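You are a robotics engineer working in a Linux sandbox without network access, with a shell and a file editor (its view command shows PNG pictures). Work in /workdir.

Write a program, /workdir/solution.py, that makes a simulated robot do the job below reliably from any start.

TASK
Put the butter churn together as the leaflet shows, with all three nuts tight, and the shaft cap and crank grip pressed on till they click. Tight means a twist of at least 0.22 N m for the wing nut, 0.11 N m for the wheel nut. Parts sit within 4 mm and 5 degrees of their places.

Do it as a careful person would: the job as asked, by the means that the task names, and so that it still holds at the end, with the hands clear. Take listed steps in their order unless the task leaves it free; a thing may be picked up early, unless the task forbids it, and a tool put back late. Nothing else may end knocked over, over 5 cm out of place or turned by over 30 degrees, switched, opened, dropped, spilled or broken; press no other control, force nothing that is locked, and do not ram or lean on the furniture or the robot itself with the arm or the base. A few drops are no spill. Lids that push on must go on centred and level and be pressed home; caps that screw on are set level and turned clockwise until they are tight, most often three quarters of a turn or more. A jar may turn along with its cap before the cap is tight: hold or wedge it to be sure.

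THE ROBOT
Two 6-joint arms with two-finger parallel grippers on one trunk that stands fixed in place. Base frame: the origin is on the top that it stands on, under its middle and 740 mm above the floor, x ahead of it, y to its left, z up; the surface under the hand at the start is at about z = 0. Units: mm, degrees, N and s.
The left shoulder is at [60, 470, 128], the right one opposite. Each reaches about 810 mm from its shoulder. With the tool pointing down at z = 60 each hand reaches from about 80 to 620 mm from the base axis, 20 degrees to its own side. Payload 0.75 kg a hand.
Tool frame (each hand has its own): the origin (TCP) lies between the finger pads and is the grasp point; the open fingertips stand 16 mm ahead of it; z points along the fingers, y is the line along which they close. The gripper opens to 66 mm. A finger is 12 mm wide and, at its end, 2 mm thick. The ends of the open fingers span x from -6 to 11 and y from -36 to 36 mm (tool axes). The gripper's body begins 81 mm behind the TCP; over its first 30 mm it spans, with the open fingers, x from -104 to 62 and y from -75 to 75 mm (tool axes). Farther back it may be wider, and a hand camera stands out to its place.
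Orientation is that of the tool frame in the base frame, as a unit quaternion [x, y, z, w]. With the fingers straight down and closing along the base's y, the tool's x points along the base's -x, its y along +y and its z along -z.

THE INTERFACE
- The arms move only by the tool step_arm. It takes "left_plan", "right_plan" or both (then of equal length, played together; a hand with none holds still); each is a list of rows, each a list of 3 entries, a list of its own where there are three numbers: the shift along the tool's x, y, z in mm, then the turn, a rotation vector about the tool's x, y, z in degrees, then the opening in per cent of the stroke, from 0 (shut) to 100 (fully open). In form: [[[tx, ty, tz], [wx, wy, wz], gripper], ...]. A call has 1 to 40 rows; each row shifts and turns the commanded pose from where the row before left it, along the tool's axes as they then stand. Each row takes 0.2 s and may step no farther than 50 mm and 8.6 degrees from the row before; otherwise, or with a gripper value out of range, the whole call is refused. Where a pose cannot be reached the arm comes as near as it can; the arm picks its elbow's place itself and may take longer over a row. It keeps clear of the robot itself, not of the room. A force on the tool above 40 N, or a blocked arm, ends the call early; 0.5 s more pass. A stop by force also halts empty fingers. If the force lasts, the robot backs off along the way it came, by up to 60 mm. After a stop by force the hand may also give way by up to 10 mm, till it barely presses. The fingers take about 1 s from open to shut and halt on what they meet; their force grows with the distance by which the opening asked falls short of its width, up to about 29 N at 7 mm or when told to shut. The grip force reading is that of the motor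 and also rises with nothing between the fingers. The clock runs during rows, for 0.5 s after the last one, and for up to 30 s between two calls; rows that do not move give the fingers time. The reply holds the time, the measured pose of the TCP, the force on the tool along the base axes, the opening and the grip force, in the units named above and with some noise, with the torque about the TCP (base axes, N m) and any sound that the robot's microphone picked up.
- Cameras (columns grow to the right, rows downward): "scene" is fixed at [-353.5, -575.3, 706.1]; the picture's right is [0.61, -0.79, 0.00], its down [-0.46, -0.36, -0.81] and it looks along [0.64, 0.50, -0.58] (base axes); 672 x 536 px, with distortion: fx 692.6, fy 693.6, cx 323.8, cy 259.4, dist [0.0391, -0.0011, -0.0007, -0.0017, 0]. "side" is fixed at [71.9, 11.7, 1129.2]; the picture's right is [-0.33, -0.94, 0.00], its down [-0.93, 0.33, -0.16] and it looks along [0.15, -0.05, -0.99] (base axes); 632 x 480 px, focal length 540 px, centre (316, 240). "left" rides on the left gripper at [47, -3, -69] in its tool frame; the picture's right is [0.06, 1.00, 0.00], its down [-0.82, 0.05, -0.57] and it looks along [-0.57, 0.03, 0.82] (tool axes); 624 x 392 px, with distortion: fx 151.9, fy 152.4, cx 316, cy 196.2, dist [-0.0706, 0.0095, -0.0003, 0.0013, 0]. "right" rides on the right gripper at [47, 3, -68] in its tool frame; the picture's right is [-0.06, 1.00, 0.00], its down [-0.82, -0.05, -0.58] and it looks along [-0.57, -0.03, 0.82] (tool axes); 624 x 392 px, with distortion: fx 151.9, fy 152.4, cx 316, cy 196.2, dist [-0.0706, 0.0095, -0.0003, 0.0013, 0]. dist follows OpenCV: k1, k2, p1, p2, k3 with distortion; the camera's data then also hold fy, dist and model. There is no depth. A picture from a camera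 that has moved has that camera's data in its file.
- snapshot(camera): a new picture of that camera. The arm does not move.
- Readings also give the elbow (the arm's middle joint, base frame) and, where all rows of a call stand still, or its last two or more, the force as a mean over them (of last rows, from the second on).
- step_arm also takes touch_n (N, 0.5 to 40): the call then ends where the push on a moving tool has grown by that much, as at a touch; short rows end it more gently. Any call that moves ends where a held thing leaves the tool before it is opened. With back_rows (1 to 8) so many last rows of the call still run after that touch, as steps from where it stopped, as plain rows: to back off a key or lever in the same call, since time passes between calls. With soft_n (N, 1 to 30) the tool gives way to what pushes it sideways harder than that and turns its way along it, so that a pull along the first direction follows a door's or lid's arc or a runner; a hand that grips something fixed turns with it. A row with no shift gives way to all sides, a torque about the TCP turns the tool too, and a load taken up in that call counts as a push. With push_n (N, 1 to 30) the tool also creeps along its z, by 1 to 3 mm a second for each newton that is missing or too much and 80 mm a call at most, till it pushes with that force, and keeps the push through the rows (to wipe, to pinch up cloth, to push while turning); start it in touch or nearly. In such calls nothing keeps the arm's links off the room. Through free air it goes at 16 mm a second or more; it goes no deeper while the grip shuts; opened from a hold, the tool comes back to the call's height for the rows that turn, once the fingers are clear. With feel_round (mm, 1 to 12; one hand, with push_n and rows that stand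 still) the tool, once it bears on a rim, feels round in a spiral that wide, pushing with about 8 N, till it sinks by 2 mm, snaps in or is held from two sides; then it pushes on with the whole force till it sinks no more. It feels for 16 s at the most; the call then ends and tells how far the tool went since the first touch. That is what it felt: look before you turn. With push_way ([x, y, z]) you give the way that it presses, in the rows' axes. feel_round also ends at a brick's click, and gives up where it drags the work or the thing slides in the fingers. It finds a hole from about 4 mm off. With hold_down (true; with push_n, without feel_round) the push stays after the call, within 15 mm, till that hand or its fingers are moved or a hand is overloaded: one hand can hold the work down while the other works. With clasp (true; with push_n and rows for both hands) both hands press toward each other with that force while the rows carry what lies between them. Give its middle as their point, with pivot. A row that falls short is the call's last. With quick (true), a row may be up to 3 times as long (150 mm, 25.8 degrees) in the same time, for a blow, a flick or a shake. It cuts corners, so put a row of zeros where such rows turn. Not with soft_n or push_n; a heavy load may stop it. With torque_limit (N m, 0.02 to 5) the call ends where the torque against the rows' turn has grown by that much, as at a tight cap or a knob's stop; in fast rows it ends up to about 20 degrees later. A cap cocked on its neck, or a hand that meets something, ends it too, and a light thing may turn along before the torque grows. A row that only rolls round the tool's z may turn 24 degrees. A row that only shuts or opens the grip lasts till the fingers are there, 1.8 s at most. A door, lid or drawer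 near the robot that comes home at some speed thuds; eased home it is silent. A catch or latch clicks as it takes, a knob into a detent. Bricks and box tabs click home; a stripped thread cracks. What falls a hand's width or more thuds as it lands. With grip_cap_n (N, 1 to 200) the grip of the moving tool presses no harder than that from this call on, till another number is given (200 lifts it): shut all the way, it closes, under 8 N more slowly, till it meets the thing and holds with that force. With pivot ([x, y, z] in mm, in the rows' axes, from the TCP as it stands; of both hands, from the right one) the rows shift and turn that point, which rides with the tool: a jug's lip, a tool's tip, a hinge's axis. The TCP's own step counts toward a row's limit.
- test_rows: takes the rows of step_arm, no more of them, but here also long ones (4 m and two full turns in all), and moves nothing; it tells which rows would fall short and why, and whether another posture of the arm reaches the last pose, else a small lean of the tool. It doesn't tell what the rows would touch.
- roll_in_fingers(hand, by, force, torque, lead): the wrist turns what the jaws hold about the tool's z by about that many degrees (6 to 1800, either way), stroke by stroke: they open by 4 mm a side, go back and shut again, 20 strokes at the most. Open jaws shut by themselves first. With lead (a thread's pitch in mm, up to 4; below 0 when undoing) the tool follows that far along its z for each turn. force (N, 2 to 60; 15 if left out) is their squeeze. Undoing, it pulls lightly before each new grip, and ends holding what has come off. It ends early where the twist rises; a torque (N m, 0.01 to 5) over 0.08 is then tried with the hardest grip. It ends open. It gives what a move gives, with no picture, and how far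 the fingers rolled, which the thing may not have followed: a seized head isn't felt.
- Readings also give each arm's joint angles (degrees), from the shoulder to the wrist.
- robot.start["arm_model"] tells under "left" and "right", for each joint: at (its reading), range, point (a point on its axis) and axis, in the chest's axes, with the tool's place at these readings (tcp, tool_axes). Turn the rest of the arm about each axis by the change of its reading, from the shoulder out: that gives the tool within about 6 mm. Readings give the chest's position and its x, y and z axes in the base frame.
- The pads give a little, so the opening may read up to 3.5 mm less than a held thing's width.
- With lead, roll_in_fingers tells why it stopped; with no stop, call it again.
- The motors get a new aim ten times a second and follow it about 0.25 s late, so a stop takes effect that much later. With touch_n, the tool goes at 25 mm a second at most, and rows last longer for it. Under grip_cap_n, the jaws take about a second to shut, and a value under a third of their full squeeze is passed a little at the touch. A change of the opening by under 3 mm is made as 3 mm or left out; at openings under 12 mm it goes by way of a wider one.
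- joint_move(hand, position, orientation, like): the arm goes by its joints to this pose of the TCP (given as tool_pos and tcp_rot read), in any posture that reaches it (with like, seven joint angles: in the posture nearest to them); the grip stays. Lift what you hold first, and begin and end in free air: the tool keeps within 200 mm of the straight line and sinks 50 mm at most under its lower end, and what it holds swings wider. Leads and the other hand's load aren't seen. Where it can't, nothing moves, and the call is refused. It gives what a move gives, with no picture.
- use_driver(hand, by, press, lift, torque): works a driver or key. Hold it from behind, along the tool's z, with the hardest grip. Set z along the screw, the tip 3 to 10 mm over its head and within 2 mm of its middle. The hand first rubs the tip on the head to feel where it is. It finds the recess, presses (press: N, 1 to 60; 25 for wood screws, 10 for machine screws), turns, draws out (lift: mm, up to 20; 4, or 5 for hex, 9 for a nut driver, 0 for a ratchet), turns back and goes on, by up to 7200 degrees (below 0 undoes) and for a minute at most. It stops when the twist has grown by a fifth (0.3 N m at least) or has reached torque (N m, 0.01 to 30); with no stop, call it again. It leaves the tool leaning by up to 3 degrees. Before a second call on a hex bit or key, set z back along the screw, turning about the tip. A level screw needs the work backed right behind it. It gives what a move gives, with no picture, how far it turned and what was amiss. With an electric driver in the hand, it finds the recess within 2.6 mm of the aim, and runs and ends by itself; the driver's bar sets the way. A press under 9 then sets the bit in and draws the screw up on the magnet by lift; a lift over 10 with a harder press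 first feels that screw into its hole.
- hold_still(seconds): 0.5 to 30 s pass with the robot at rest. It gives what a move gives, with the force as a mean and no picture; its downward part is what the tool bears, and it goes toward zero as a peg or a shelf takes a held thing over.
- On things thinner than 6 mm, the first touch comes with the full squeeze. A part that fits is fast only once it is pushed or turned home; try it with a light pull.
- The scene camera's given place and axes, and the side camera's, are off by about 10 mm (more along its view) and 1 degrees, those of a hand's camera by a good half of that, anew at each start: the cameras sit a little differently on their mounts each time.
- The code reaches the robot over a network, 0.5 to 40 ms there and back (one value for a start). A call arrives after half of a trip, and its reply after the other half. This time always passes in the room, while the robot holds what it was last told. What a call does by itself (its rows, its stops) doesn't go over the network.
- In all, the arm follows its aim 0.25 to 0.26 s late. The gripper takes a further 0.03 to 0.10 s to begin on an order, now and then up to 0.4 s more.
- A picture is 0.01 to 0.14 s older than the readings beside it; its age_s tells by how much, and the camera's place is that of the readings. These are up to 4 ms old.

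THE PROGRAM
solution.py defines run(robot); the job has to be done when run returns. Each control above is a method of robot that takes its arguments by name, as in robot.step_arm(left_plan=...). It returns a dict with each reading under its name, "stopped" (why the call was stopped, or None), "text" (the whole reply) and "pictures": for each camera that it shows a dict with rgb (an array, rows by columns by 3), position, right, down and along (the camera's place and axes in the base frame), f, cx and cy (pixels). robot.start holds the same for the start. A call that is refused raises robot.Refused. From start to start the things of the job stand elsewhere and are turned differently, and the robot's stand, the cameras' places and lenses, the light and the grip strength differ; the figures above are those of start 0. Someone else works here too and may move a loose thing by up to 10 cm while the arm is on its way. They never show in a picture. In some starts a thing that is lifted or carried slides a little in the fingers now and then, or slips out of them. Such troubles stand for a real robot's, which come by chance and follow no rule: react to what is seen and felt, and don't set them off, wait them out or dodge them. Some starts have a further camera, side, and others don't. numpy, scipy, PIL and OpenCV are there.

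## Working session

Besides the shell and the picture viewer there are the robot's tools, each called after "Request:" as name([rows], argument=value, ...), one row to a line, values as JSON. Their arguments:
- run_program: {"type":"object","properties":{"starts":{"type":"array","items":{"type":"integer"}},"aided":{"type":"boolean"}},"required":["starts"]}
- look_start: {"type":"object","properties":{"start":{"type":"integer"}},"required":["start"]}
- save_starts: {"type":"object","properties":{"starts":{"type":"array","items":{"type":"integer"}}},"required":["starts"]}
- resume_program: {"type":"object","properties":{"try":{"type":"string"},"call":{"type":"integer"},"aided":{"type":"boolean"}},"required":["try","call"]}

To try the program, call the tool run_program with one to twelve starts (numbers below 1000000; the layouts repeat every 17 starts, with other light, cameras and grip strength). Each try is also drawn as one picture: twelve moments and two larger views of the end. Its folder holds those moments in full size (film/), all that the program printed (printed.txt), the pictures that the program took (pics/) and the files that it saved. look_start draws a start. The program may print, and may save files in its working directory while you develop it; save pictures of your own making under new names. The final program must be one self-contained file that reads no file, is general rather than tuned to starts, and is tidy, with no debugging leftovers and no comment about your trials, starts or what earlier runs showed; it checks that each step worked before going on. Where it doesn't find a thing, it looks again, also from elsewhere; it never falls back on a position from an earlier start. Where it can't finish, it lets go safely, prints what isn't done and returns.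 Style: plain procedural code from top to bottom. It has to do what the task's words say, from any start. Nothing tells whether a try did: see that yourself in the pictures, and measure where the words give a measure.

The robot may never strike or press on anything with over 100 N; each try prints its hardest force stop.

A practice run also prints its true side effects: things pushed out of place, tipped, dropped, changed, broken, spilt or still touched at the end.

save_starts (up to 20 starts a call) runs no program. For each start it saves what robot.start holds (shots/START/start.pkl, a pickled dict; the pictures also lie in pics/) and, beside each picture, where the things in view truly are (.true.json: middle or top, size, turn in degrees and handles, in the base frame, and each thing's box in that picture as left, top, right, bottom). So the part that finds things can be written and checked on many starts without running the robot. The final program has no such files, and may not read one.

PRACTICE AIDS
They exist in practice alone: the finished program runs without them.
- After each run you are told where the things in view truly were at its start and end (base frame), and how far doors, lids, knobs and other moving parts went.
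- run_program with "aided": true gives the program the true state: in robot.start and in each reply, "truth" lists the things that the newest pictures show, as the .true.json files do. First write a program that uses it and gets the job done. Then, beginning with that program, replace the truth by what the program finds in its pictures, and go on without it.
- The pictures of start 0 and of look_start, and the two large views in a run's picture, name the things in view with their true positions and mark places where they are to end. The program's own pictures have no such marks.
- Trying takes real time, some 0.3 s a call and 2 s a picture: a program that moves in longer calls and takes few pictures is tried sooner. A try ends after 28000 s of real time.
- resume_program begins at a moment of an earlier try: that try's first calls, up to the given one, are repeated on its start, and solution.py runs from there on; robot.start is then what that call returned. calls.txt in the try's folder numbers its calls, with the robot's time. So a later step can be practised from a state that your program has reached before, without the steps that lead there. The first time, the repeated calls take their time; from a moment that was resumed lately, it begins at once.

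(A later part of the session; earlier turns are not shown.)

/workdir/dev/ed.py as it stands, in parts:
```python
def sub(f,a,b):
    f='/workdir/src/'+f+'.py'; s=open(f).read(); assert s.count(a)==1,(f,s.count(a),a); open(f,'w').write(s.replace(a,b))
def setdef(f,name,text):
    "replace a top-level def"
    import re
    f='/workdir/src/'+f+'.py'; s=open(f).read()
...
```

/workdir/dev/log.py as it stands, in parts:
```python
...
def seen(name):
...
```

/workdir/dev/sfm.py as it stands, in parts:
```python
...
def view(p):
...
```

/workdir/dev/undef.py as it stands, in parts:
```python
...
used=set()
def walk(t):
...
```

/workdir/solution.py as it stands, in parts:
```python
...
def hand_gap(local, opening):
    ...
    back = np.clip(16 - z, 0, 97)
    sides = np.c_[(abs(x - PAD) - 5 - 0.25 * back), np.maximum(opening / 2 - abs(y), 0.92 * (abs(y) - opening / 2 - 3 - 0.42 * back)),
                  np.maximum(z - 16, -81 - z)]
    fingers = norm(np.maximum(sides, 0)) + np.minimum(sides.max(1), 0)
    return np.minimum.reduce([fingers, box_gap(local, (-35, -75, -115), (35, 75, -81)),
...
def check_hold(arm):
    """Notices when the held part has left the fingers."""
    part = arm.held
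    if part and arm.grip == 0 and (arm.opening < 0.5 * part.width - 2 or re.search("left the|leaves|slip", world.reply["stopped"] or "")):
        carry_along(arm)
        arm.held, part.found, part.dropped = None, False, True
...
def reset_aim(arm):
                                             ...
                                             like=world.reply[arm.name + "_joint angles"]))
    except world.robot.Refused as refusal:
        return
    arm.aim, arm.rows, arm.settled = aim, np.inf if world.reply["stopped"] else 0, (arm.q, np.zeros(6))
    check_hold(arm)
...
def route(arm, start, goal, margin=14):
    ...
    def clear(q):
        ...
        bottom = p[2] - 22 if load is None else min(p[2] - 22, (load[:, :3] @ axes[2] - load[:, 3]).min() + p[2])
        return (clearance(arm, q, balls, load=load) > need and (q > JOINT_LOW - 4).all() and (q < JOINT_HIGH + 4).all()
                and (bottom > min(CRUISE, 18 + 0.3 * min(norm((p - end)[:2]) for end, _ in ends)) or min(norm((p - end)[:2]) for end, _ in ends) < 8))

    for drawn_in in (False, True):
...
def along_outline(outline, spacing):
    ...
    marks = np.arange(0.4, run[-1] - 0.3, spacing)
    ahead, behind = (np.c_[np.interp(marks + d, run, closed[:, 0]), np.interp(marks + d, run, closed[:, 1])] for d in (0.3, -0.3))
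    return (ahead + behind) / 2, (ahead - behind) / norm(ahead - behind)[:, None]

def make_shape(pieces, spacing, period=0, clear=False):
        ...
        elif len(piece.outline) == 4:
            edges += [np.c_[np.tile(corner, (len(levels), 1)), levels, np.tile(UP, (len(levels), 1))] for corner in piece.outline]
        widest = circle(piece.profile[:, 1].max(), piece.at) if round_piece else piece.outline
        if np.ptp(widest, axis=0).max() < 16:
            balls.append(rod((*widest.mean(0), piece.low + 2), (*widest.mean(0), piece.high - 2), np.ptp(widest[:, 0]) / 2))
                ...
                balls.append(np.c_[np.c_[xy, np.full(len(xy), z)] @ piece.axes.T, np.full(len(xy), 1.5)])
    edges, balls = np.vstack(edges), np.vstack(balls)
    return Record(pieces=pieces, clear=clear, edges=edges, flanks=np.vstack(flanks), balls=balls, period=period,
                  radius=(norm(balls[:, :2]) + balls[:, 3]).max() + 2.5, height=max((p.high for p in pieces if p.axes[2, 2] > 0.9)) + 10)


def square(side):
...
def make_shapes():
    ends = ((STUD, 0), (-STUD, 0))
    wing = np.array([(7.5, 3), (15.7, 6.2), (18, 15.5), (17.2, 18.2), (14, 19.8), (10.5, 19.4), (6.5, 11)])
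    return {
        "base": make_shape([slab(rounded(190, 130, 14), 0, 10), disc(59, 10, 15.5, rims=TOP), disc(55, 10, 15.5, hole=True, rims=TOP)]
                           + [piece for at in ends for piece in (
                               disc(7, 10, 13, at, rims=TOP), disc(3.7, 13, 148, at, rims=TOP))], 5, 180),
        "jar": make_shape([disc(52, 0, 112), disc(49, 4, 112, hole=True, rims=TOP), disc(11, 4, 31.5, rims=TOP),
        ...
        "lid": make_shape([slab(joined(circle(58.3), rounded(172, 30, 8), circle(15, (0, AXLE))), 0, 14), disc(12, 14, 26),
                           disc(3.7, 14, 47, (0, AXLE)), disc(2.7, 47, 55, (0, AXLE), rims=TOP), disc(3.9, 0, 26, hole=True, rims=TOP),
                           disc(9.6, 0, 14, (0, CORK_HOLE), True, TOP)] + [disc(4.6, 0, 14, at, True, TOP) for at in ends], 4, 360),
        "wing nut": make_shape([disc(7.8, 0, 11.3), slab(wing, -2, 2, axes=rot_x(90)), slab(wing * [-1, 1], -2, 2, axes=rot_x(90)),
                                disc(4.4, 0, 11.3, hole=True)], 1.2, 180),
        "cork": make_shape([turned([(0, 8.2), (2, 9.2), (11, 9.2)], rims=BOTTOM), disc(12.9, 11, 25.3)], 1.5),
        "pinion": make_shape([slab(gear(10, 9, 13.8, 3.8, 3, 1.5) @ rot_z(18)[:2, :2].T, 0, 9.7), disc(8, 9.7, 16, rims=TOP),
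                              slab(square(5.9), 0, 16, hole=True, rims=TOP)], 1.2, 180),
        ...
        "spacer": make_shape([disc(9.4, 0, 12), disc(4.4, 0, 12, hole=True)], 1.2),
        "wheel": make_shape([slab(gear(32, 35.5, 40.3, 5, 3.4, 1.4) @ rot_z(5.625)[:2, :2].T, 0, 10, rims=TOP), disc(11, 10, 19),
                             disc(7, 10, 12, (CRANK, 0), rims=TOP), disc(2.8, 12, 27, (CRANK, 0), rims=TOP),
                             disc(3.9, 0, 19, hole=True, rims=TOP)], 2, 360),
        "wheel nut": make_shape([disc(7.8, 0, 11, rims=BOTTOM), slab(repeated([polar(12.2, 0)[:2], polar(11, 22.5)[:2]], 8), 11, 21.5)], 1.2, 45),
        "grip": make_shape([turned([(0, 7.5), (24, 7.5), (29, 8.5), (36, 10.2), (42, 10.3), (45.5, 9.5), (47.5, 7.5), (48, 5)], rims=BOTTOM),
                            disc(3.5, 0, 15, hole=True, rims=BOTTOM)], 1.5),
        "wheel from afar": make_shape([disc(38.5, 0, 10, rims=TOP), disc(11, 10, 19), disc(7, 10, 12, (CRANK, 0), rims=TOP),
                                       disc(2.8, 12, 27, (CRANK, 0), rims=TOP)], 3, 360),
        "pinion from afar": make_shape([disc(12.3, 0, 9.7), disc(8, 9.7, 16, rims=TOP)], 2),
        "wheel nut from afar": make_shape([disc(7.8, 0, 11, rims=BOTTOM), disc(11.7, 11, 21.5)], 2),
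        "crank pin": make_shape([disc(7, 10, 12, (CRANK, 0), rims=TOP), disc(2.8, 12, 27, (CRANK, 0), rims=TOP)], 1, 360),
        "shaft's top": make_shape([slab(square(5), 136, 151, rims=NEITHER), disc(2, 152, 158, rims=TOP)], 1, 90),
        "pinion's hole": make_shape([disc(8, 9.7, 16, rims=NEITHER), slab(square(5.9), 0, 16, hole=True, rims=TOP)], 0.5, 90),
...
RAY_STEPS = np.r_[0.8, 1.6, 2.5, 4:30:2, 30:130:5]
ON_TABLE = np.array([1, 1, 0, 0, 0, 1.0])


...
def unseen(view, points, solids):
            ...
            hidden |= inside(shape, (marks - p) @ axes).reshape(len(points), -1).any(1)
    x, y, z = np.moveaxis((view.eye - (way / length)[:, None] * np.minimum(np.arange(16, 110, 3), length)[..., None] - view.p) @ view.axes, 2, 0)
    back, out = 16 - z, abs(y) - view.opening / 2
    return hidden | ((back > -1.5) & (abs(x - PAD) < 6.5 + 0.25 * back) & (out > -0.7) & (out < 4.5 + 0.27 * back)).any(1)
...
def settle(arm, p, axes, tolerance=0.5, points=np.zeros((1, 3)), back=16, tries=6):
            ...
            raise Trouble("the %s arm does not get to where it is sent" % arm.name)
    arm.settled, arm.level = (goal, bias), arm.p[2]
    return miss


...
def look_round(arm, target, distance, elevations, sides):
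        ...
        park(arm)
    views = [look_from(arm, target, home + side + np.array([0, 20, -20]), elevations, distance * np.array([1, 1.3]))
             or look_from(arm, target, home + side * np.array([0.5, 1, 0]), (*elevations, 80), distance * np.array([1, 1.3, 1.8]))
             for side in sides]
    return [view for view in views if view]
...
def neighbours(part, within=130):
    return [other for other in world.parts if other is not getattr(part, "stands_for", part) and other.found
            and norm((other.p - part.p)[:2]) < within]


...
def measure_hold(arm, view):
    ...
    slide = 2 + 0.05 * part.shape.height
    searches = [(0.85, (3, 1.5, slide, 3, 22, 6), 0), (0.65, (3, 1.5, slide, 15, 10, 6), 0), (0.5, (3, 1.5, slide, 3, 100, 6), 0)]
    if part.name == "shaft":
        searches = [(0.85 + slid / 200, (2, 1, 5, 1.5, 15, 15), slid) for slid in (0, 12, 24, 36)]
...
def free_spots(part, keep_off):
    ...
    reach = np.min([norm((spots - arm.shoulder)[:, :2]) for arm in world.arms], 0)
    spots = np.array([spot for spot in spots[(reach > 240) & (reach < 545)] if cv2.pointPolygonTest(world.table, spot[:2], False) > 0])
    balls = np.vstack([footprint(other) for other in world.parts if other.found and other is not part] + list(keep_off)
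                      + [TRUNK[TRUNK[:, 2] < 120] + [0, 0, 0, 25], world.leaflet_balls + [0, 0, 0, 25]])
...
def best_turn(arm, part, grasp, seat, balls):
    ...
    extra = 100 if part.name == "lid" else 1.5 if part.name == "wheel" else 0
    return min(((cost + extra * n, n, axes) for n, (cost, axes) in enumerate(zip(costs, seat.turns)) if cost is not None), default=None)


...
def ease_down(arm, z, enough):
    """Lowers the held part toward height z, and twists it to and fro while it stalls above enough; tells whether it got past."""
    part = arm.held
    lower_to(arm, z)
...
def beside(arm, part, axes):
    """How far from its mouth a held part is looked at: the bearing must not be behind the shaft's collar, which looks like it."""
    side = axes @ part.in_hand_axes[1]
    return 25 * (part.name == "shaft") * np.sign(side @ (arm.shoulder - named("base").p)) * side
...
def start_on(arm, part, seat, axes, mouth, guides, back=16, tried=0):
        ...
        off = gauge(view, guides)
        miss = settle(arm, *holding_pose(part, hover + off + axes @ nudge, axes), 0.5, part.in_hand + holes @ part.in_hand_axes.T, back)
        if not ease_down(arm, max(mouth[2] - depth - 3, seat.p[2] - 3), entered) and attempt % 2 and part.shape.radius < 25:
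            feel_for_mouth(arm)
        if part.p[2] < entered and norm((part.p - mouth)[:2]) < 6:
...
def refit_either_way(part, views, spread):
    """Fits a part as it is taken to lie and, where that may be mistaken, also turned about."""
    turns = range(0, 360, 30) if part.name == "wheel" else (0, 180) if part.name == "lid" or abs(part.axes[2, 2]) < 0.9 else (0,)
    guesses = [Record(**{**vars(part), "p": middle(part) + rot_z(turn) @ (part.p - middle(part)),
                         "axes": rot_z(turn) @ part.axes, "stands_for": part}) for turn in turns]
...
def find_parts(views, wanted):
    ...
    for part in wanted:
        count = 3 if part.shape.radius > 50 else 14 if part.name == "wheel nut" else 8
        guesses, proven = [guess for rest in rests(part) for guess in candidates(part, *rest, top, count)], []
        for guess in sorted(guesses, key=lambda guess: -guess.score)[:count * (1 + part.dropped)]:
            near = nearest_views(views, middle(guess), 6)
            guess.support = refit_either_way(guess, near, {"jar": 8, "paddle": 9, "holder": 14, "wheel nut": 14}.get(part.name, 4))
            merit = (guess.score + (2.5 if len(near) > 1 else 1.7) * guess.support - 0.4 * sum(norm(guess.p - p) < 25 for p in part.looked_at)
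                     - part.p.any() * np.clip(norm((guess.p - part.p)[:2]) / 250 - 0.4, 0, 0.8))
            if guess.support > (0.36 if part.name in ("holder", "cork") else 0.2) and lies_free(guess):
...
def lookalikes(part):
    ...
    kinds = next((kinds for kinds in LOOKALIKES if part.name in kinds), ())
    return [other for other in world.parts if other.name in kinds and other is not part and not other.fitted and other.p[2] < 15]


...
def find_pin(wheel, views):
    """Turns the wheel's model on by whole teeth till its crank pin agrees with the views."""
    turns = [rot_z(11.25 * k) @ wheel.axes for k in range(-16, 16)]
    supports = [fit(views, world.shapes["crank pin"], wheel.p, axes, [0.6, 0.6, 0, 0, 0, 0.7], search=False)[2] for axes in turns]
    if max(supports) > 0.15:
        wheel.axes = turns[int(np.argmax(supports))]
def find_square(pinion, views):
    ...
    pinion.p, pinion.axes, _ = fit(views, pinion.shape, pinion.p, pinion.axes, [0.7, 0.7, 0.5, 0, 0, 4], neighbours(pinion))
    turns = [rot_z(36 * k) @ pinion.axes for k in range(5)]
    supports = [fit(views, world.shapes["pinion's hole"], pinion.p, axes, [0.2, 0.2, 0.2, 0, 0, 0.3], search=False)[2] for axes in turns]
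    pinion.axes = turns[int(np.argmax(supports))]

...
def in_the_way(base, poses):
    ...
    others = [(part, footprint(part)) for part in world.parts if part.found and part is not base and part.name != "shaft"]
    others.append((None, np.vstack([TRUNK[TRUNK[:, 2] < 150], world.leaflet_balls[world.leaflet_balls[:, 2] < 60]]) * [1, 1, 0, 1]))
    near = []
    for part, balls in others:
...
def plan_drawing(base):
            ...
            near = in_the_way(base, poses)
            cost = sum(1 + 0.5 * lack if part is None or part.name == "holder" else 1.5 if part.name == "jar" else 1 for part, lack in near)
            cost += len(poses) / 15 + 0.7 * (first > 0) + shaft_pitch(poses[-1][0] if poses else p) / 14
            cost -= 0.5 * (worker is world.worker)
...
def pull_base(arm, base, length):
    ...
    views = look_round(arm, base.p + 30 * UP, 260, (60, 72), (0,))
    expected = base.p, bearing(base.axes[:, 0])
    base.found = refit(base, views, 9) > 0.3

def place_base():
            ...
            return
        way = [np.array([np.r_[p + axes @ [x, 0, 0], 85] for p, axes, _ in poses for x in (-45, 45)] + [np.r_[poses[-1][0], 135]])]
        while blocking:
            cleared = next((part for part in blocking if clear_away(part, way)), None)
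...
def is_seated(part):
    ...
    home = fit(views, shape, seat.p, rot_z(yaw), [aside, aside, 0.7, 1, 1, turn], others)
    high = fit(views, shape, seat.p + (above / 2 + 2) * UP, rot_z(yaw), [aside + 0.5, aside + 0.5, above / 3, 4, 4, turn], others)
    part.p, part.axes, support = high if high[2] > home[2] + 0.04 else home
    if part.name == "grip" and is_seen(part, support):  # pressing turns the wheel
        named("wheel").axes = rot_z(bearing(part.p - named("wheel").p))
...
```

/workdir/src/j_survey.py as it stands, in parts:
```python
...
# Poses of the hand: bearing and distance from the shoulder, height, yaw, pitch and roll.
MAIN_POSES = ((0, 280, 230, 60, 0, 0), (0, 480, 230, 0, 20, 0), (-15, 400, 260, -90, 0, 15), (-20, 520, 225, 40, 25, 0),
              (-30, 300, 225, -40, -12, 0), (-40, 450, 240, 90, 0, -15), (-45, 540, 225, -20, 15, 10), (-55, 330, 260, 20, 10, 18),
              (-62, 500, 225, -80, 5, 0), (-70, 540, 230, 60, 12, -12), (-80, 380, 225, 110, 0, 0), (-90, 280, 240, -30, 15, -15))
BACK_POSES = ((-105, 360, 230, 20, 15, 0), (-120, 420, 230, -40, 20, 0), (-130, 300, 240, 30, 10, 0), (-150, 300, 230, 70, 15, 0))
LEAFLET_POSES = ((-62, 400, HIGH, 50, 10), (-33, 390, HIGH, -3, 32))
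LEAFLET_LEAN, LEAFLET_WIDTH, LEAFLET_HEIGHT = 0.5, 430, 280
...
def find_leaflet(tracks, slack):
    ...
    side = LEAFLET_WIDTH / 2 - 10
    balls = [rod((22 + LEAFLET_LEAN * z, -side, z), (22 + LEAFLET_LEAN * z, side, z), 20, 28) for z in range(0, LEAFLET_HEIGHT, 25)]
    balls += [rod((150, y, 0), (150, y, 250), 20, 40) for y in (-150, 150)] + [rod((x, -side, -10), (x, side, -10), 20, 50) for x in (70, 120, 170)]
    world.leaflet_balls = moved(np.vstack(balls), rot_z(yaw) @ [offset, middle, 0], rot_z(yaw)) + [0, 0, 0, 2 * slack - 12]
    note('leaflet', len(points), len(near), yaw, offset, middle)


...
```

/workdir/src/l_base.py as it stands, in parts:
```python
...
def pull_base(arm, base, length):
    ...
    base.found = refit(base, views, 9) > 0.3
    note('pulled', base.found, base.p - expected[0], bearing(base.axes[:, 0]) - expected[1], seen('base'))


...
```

```bash
cd /workdir; cp -r src old/src_051; cat > /tmp/t1.py <<'E'
exec(open('/workdir/dev/ed.py').read())
sub('e_fit','ON_TABLE = np.array([1, 1, 0, 0, 0, 1.0])\n','')
sub('e_fit','''    x, y, z = np.moveaxis((view.eye - (way / length)[:, None] * np.minimum(np.arange(16, 110, 3), length)[..., None] - view.p) @ view.axes, 2, 0)
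''','''    by_the_hand = view.eye - (way / length)[:, None] * np.minimum(np.arange(16, 110, 3), length)[..., None]
    x, y, z = np.moveaxis((by_the_hand - view.p) @ view.axes, 2, 0)
''')
sub('c_motion','''    sides = np.c_[(abs(x - PAD) - 5 - 0.25 * back), np.maximum(opening / 2 - abs(y), 0.92 * (abs(y) - opening / 2 - 3 - 0.42 * back)),
                  np.maximum(z - 16, -81 - z)]
''','''    sides = np.c_[abs(x - PAD) - 5 - 0.25 * back,
                  np.maximum(opening / 2 - abs(y), 0.92 * (abs(y) - opening / 2 - 3 - 0.42 * back)),
                  np.maximum(z - 16, -81 - z)]
''')
sub('c_motion','''    part = arm.held
    if part and arm.grip == 0 and (arm.opening < 0.5 * part.width - 2 or re.search("left the|leaves|slip", world.reply["stopped"] or "")):
''','''    part, told = arm.held, re.search("left the|leaves|slip", world.reply["stopped"] or "")
    if part and arm.grip == 0 and (told or arm.opening < 0.5 * part.width - 2):
''')
sub('c_motion','''        return (clearance(arm, q, balls, load=load) > need and (q > JOINT_LOW - 4).all() and (q < JOINT_HIGH + 4).all()
                and (bottom > min(CRUISE, 18 + 0.3 * min(norm((p - end)[:2]) for end, _ in ends)) or min(norm((p - end)[:2]) for end, _ in ends) < 8))
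''','''        away = min(norm((p - end)[:2]) for end, _ in ends)
        return (clearance(arm, q, balls, load=load) > need and (q > JOINT_LOW - 4).all() and (q < JOINT_HIGH + 4).all()
                and (away < 8 or bottom > min(CRUISE, 18 + 0.3 * away)))
''')
sub('c_motion','''    except world.robot.Refused as refusal:
        note('REFUSED', refusal)
''','''    except world.robot.Refused:
        note('REFUSED')
''')
sub('d_shapes','''    edges, balls = np.vstack(edges), np.vstack(balls)
    return Record(pieces=pieces, clear=clear, edges=edges, flanks=np.vstack(flanks), balls=balls, period=period,
                  radius=(norm(balls[:, :2]) + balls[:, 3]).max() + 2.5, height=max((p.high for p in pieces if p.axes[2, 2] > 0.9)) + 10)
''','''    edges, balls = np.vstack(edges), np.vstack(balls)
    top = max(piece.high for piece in pieces if piece.axes[2, 2] > 0.9)
    return Record(pieces=pieces, clear=clear, edges=edges, flanks=np.vstack(flanks), balls=balls, period=period,
                  radius=(norm(balls[:, :2]) + balls[:, 3]).max() + 2.5, height=top + 10)
''')
sub('d_shapes','''    ahead, behind = (np.c_[np.interp(marks + d, run, closed[:, 0]), np.interp(marks + d, run, closed[:, 1])] for d in (0.3, -0.3))
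''','''    ahead, behind = (np.column_stack([np.interp(marks + d, run, column) for column in closed.T]) for d in (0.3, -0.3))
''')
sub('d_shapes','''            edges += [np.c_[np.tile(corner, (len(levels), 1)), levels, np.tile(UP, (len(levels), 1))] for corner in piece.outline]
''','''            edges += [np.c_[np.tile(corner, (len(levels), 1)), levels, np.tile(UP, (len(levels), 1))]
                      for corner in piece.outline]
''')
sub('d_shapes','''        "base": make_shape([slab(rounded(190, 130, 14), 0, 10), disc(59, 10, 15.5, rims=TOP), disc(55, 10, 15.5, hole=True, rims=TOP)]
''','''        "base": make_shape([slab(rounded(190, 130, 14), 0, 10), disc(59, 10, 15.5, rims=TOP),
                            disc(55, 10, 15.5, hole=True, rims=TOP)]
''')
sub('d_shapes','''                           disc(3.7, 14, 47, (0, AXLE)), disc(2.7, 47, 55, (0, AXLE), rims=TOP), disc(3.9, 0, 26, hole=True, rims=TOP),
                           disc(9.6, 0, 14, (0, CORK_HOLE), True, TOP)] + [disc(4.6, 0, 14, at, True, TOP) for at in ends], 4, 360),
        "wing nut": make_shape([disc(7.8, 0, 11.3), slab(wing, -2, 2, axes=rot_x(90)), slab(wing * [-1, 1], -2, 2, axes=rot_x(90)),
                                disc(4.4, 0, 11.3, hole=True)], 1.2, 180),
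''','''                           disc(3.7, 14, 47, (0, AXLE)), disc(2.7, 47, 55, (0, AXLE), rims=TOP),
                           disc(3.9, 0, 26, hole=True, rims=TOP), disc(9.6, 0, 14, (0, CORK_HOLE), True, TOP)]
                          + [disc(4.6, 0, 14, at, True, TOP) for at in ends], 4, 360),
        "wing nut": make_shape([disc(7.8, 0, 11.3), slab(wing, -2, 2, axes=rot_x(90)),
                                slab(wing * [-1, 1], -2, 2, axes=rot_x(90)), disc(4.4, 0, 11.3, hole=True)], 1.2, 180),
''')
sub('d_shapes','''        "wheel": make_shape([slab(gear(32, 35.5, 40.3, 5, 3.4, 1.4) @ rot_z(5.625)[:2, :2].T, 0, 10, rims=TOP), disc(11, 10, 19),
                             disc(7, 10, 12, (CRANK, 0), rims=TOP), disc(2.8, 12, 27, (CRANK, 0), rims=TOP),
                             disc(3.9, 0, 19, hole=True, rims=TOP)], 2, 360),
        "wheel nut": make_shape([disc(7.8, 0, 11, rims=BOTTOM), slab(repeated([polar(12.2, 0)[:2], polar(11, 22.5)[:2]], 8), 11, 21.5)], 1.2, 45),
        "grip": make_shape([turned([(0, 7.5), (24, 7.5), (29, 8.5), (36, 10.2), (42, 10.3), (45.5, 9.5), (47.5, 7.5), (48, 5)], rims=BOTTOM),
                            disc(3.5, 0, 15, hole=True, rims=BOTTOM)], 1.5),
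        "wheel from afar": make_shape([disc(38.5, 0, 10, rims=TOP), disc(11, 10, 19), disc(7, 10, 12, (CRANK, 0), rims=TOP),
                                       disc(2.8, 12, 27, (CRANK, 0), rims=TOP)], 3, 360),
''','''        "wheel": make_shape([slab(gear(32, 35.5, 40.3, 5, 3.4, 1.4) @ rot_z(5.625)[:2, :2].T, 0, 10, rims=TOP),
                             disc(11, 10, 19), *pin, disc(3.9, 0, 19, hole=True, rims=TOP)], 2, 360),
        "wheel nut": make_shape([disc(7.8, 0, 11, rims=BOTTOM), slab(knurl, 11, 21.5)], 1.2, 45),
        "grip": make_shape([turned(knob, rims=BOTTOM), disc(3.5, 0, 15, hole=True, rims=BOTTOM)], 1.5),
        "wheel from afar": make_shape([disc(38.5, 0, 10, rims=TOP), disc(11, 10, 19), *pin], 3, 360),
''')
sub('d_shapes','''        "crank pin": make_shape([disc(7, 10, 12, (CRANK, 0), rims=TOP), disc(2.8, 12, 27, (CRANK, 0), rims=TOP)], 1, 360),
''','''        "crank pin": make_shape(pin, 1, 360),
''')
sub('d_shapes','''(10.5, 19.4), (6.5, 11)])
''','''(10.5, 19.4), (6.5, 11)])
    knob = [(0, 7.5), (24, 7.5), (29, 8.5), (36, 10.2), (42, 10.3), (45.5, 9.5), (47.5, 7.5), (48, 5)]
    knurl = repeated([polar(12.2, 0)[:2], polar(11, 22.5)[:2]], 8)
    pin = [disc(7, 10, 12, (CRANK, 0), rims=TOP), disc(2.8, 12, 27, (CRANK, 0), rims=TOP)]
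''')
sub('f_hands','''    views = [look_from(arm, target, home + side + np.array([0, 20, -20]), elevations, distance * np.array([1, 1.3]))
             or look_from(arm, target, home + side * np.array([0.5, 1, 0]), (*elevations, 80), distance * np.array([1, 1.3, 1.8]))
''','''    distances = distance * np.array([1, 1.3, 1.8])
    views = [look_from(arm, target, home + side + np.array([0, 20, -20]), elevations, distances[:2])
             or look_from(arm, target, home + side * np.array([0.5, 1, 0]), (*elevations, 80), distances)
''')
sub('g_handle','''    searches = [(0.85, (3, 1.5, slide, 3, 22, 6), 0), (0.65, (3, 1.5, slide, 15, 10, 6), 0), (0.5, (3, 1.5, slide, 3, 100, 6), 0)]
''','''    searches = [(below, (3, 1.5, slide, *tilts, 6), 0) for below, *tilts in ((0.85, 3, 22), (0.65, 15, 10), (0.5, 3, 100))]
''')
sub('g_handle','''    spots = np.array([spot for spot in spots[(reach > 240) & (reach < 545)] if cv2.pointPolygonTest(world.table, spot[:2], False) > 0])
''','''    spots = spots[(reach > 240) & (reach < 545)]
    spots = spots[[cv2.pointPolygonTest(world.table, spot[:2], False) > 0 for spot in spots]]
''')
sub('h_seat','''    return min(((cost + extra * n, n, axes) for n, (cost, axes) in enumerate(zip(costs, seat.turns)) if cost is not None), default=None)
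''','''    return min(((cost + extra * n, n, seat.turns[n]) for n, cost in enumerate(costs) if cost is not None), default=None)
''')
sub('h_seat','''        miss = settle(arm, *holding_pose(part, hover + off + axes @ nudge, axes), 0.5, part.in_hand + holes @ part.in_hand_axes.T, back)
        note('gauge', off, 'miss', miss.ravel(), seen(part.name))
''','''        points = part.in_hand + holes @ part.in_hand_axes.T
        settle(arm, *holding_pose(part, hover + off + axes @ nudge, axes), 0.5, points, back)
        note('gauge', off, 'miss', arm.p - holding_pose(part, hover + off + axes @ nudge, axes)[0], seen(part.name))
''')
sub('f_hands','''    arm.settled, arm.level = (goal, bias), arm.p[2]
    return miss
''','''    arm.settled, arm.level = (goal, bias), arm.p[2]
''')
sub('j_survey','''              (-30, 300, 225, -40, -12, 0), (-40, 450, 240, 90, 0, -15), (-45, 540, 225, -20, 15, 10), (-55, 330, 260, 20, 10, 18),
              (-62, 500, 225, -80, 5, 0), (-70, 540, 230, 60, 12, -12), (-80, 380, 225, 110, 0, 0), (-90, 280, 240, -30, 15, -15))
BACK_POSES = ((-105, 360, 230, 20, 15, 0), (-120, 420, 230, -40, 20, 0), (-130, 300, 240, 30, 10, 0), (-150, 300, 230, 70, 15, 0))
''','''              (-20, 520, 225, 40, 25, 0), (-30, 300, 225, -40, -12, 0), (-40, 450, 240, 90, 0, -15),
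              (-45, 540, 225, -20, 15, 10), (-55, 330, 260, 20, 10, 18), (-62, 500, 225, -80, 5, 0),
              (-70, 540, 230, 60, 12, -12), (-80, 380, 225, 110, 0, 0), (-90, 280, 240, -30, 15, -15))
BACK_POSES = ((-105, 360, 230, 20, 15, 0), (-120, 420, 230, -40, 20, 0), (-130, 300, 240, 30, 10, 0),
              (-150, 300, 230, 70, 15, 0))
''')
sub('j_survey','''(-15, 400, 260, -90, 0, 15), (-20, 520, 225, 40, 25, 0),
              (-20,''','''(-15, 400, 260, -90, 0, 15),
              (-20,''')
sub('j_survey','''    balls = [rod((22 + LEAFLET_LEAN * z, -side, z), (22 + LEAFLET_LEAN * z, side, z), 20, 28) for z in range(0, LEAFLET_HEIGHT, 25)]
    balls += [rod((150, y, 0), (150, y, 250), 20, 40) for y in (-150, 150)] + [rod((x, -side, -10), (x, side, -10), 20, 50) for x in (70, 120, 170)]
''','''    balls = [rod((22 + LEAFLET_LEAN * z, -side, z), (22 + LEAFLET_LEAN * z, side, z), 20, 28)
             for z in range(0, LEAFLET_HEIGHT, 25)]
    balls += [rod((150, y, 0), (150, y, 250), 20, 40) for y in (-150, 150)]
    balls += [rod((x, -side, -10), (x, side, -10), 20, 50) for x in (70, 120, 170)]
''')
sub('k_find','''    turns = range(0, 360, 30) if part.name == "wheel" else (0, 180) if part.name == "lid" or abs(part.axes[2, 2]) < 0.9 else (0,)
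''','''    two_ways = part.name == "lid" or abs(part.axes[2, 2]) < 0.9
    turns = range(0, 360, 30 if part.name == "wheel" else 180 if two_ways else 360)
''')
sub('k_find','''            guess.support = refit_either_way(guess, near, {"jar": 8, "paddle": 9, "holder": 14, "wheel nut": 14}.get(part.name, 4))
            merit = (guess.score + (2.5 if len(near) > 1 else 1.7) * guess.support - 0.4 * sum(norm(guess.p - p) < 25 for p in part.looked_at)
''','''            guess.support = refit_either_way(guess, near, spread)
            merit = (guess.score + (2.5 if len(near) > 1 else 1.7) * guess.support
                     - 0.4 * sum(norm(guess.p - p) < 25 for p in part.looked_at)
''')
sub('k_find','''        count = 3 if part.shape.radius > 50 else 14 if part.name == "wheel nut" else 8
''','''        count = 3 if part.shape.radius > 50 else 14 if part.name == "wheel nut" else 8
        spread = {"jar": 8, "paddle": 9, "holder": 14, "wheel nut": 14}.get(part.name, 4)
''')
sub('k_find','''    return [other for other in world.parts if other.name in kinds and other is not part and not other.fitted and other.p[2] < 15]
''','''    return [other for other in world.parts
            if other.name in kinds and other is not part and not other.fitted and other.p[2] < 15]
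''')
sub('k_find','''    turns = [rot_z(11.25 * k) @ wheel.axes for k in range(-16, 16)]
    supports = [fit(views, world.shapes["crank pin"], wheel.p, axes, [0.6, 0.6, 0, 0, 0, 0.7], search=False)[2] for axes in turns]
''','''    pin, turns = world.shapes["crank pin"], [rot_z(11.25 * k) @ wheel.axes for k in range(-16, 16)]
    supports = [fit(views, pin, wheel.p, axes, [0.6, 0.6, 0, 0, 0, 0.7], search=False)[2] for axes in turns]
''')
sub('k_find','''    turns = [rot_z(36 * k) @ pinion.axes for k in range(5)]
    supports = [fit(views, world.shapes["pinion's hole"], pinion.p, axes, [0.2, 0.2, 0.2, 0, 0, 0.3], search=False)[2] for axes in turns]
''','''    hole, turns = world.shapes["pinion's hole"], [rot_z(36 * k) @ pinion.axes for k in range(5)]
    supports = [fit(views, hole, pinion.p, axes, [0.2, 0.2, 0.2, 0, 0, 0.3], search=False)[2] for axes in turns]
''')
sub('l_base','''    others.append((None, np.vstack([TRUNK[TRUNK[:, 2] < 150], world.leaflet_balls[world.leaflet_balls[:, 2] < 60]]) * [1, 1, 0, 1]))
''','''    fixed = np.vstack([TRUNK[TRUNK[:, 2] < 150], world.leaflet_balls[world.leaflet_balls[:, 2] < 60]])
    others.append((None, fixed * [1, 1, 0, 1]))
''')
sub('l_base','''            cost = sum(1 + 0.5 * lack if part is None or part.name == "holder" else 1.5 if part.name == "jar" else 1 for part, lack in near)
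''','''            cost = sum(1 + 0.5 * lack if part is None or part.name == "holder" else 1 + 0.5 * (part.name == "jar")
                       for part, lack in near)
''')
sub('l_base','''        way = [np.array([np.r_[p + axes @ [x, 0, 0], 85] for p, axes, _ in poses for x in (-45, 45)] + [np.r_[poses[-1][0], 135]])]
''','''        way = [np.r_[p + axes @ [x, 0, 0], 85] for p, axes, _ in poses for x in (-45, 45)]
        way = [np.array(way + [np.r_[poses[-1][0], 135]])]
''')
sub('l_base','''    expected = base.p, bearing(base.axes[:, 0])
''','')
sub('l_base','''    note('pulled', base.found, base.p - expected[0], bearing(base.axes[:, 0]) - expected[1], seen('base'))
''','''    note('pulled', base.found, base.p, seen('base'))
''')
sub('m_steps','''    high = fit(views, shape, seat.p + (above / 2 + 2) * UP, rot_z(yaw), [aside + 0.5, aside + 0.5, above / 3, 4, 4, turn], others)
''','''    high = fit(views, shape, seat.p + (above / 2 + 2) * UP, rot_z(yaw),
               [aside + 0.5, aside + 0.5, above / 3, 4, 4, turn], others)
''')
sub('h_seat','''    """How far from its mouth a held part is looked at: the bearing must not be behind the shaft's collar, which looks like it."""
''','''    """How far from its mouth a held part is looked at: the jar's bearing and the shaft's collar look alike from above."""
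''')
sub('h_seat','''    """Lowers the held part toward height z, and twists it to and fro while it stalls above enough; tells whether it got past."""
''','''    """Lowers the held part toward z, and twists it to and fro while it stalls above enough; tells whether it got past."""
''')
E
python3 /tmp/t1.py; grep -n "= settle(\|settle(.*)\[" src/*.py; sed -n 4,14p src/j_survey.py; ./build.sh; python3 dev/undef.py solution.py
python3 - <<'E'
import glob,numpy as np
def load(d):
    g={}; s=''.join(open(f).read() for f in sorted(glob.glob(d+'/*.py'))); g['note']=lambda *a:None; exec(s,g); return g
a,b=load('/workdir/old/src_051'),load('/workdir/src')
A,B=a['make_shapes'](),b['make_shapes']()
print(all(np.allclose(getattr(A[k],f),getattr(B[k],f)) for k in A for f in('edges','flanks','balls','radius','height')), a['MAIN_POSES']==b['MAIN_POSES'],a['BACK_POSES']==b['BACK_POSES'])
E
./build.sh dev/m30.py; python3 dev/undef.py solution.py
```

```text
HIGH = 350
# Poses of the hand: bearing and distance from the shoulder, height, yaw, pitch and roll.
MAIN_POSES = ((0, 280, 230, 60, 0, 0), (0, 480, 230, 0, 20, 0), (-15, 400, 260, -90, 0, 15),
              (-20, 520, 225, 40, 25, 0), (-30, 300, 225, -40, -12, 0), (-40, 450, 240, 90, 0, -15),
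              (-45, 540, 225, -20, 15, 10), (-55, 330, 260, 20, 10, 18), (-62, 500, 225, -80, 5, 0),
              (-70, 540, 230, 60, 12, -12), (-80, 380, 225, 110, 0, 0), (-90, 280, 240, -30, 15, -15))
BACK_POSES = ((-105, 360, 230, 20, 15, 0), (-120, 420, 230, -40, 20, 0), (-130, 300, 240, 30, 10, 0),
              (-150, 300, 230, 70, 15, 0))
LEAFLET_POSES = ((-62, 400, HIGH, 50, 10), (-33, 390, HIGH, -3, 32))
LEAFLET_LEAN, LEAFLET_WIDTH, LEAFLET_HEIGHT = 0.5, 430, 280
never used: [] lines 2751 longest 129 over 130: 0
True True True
```

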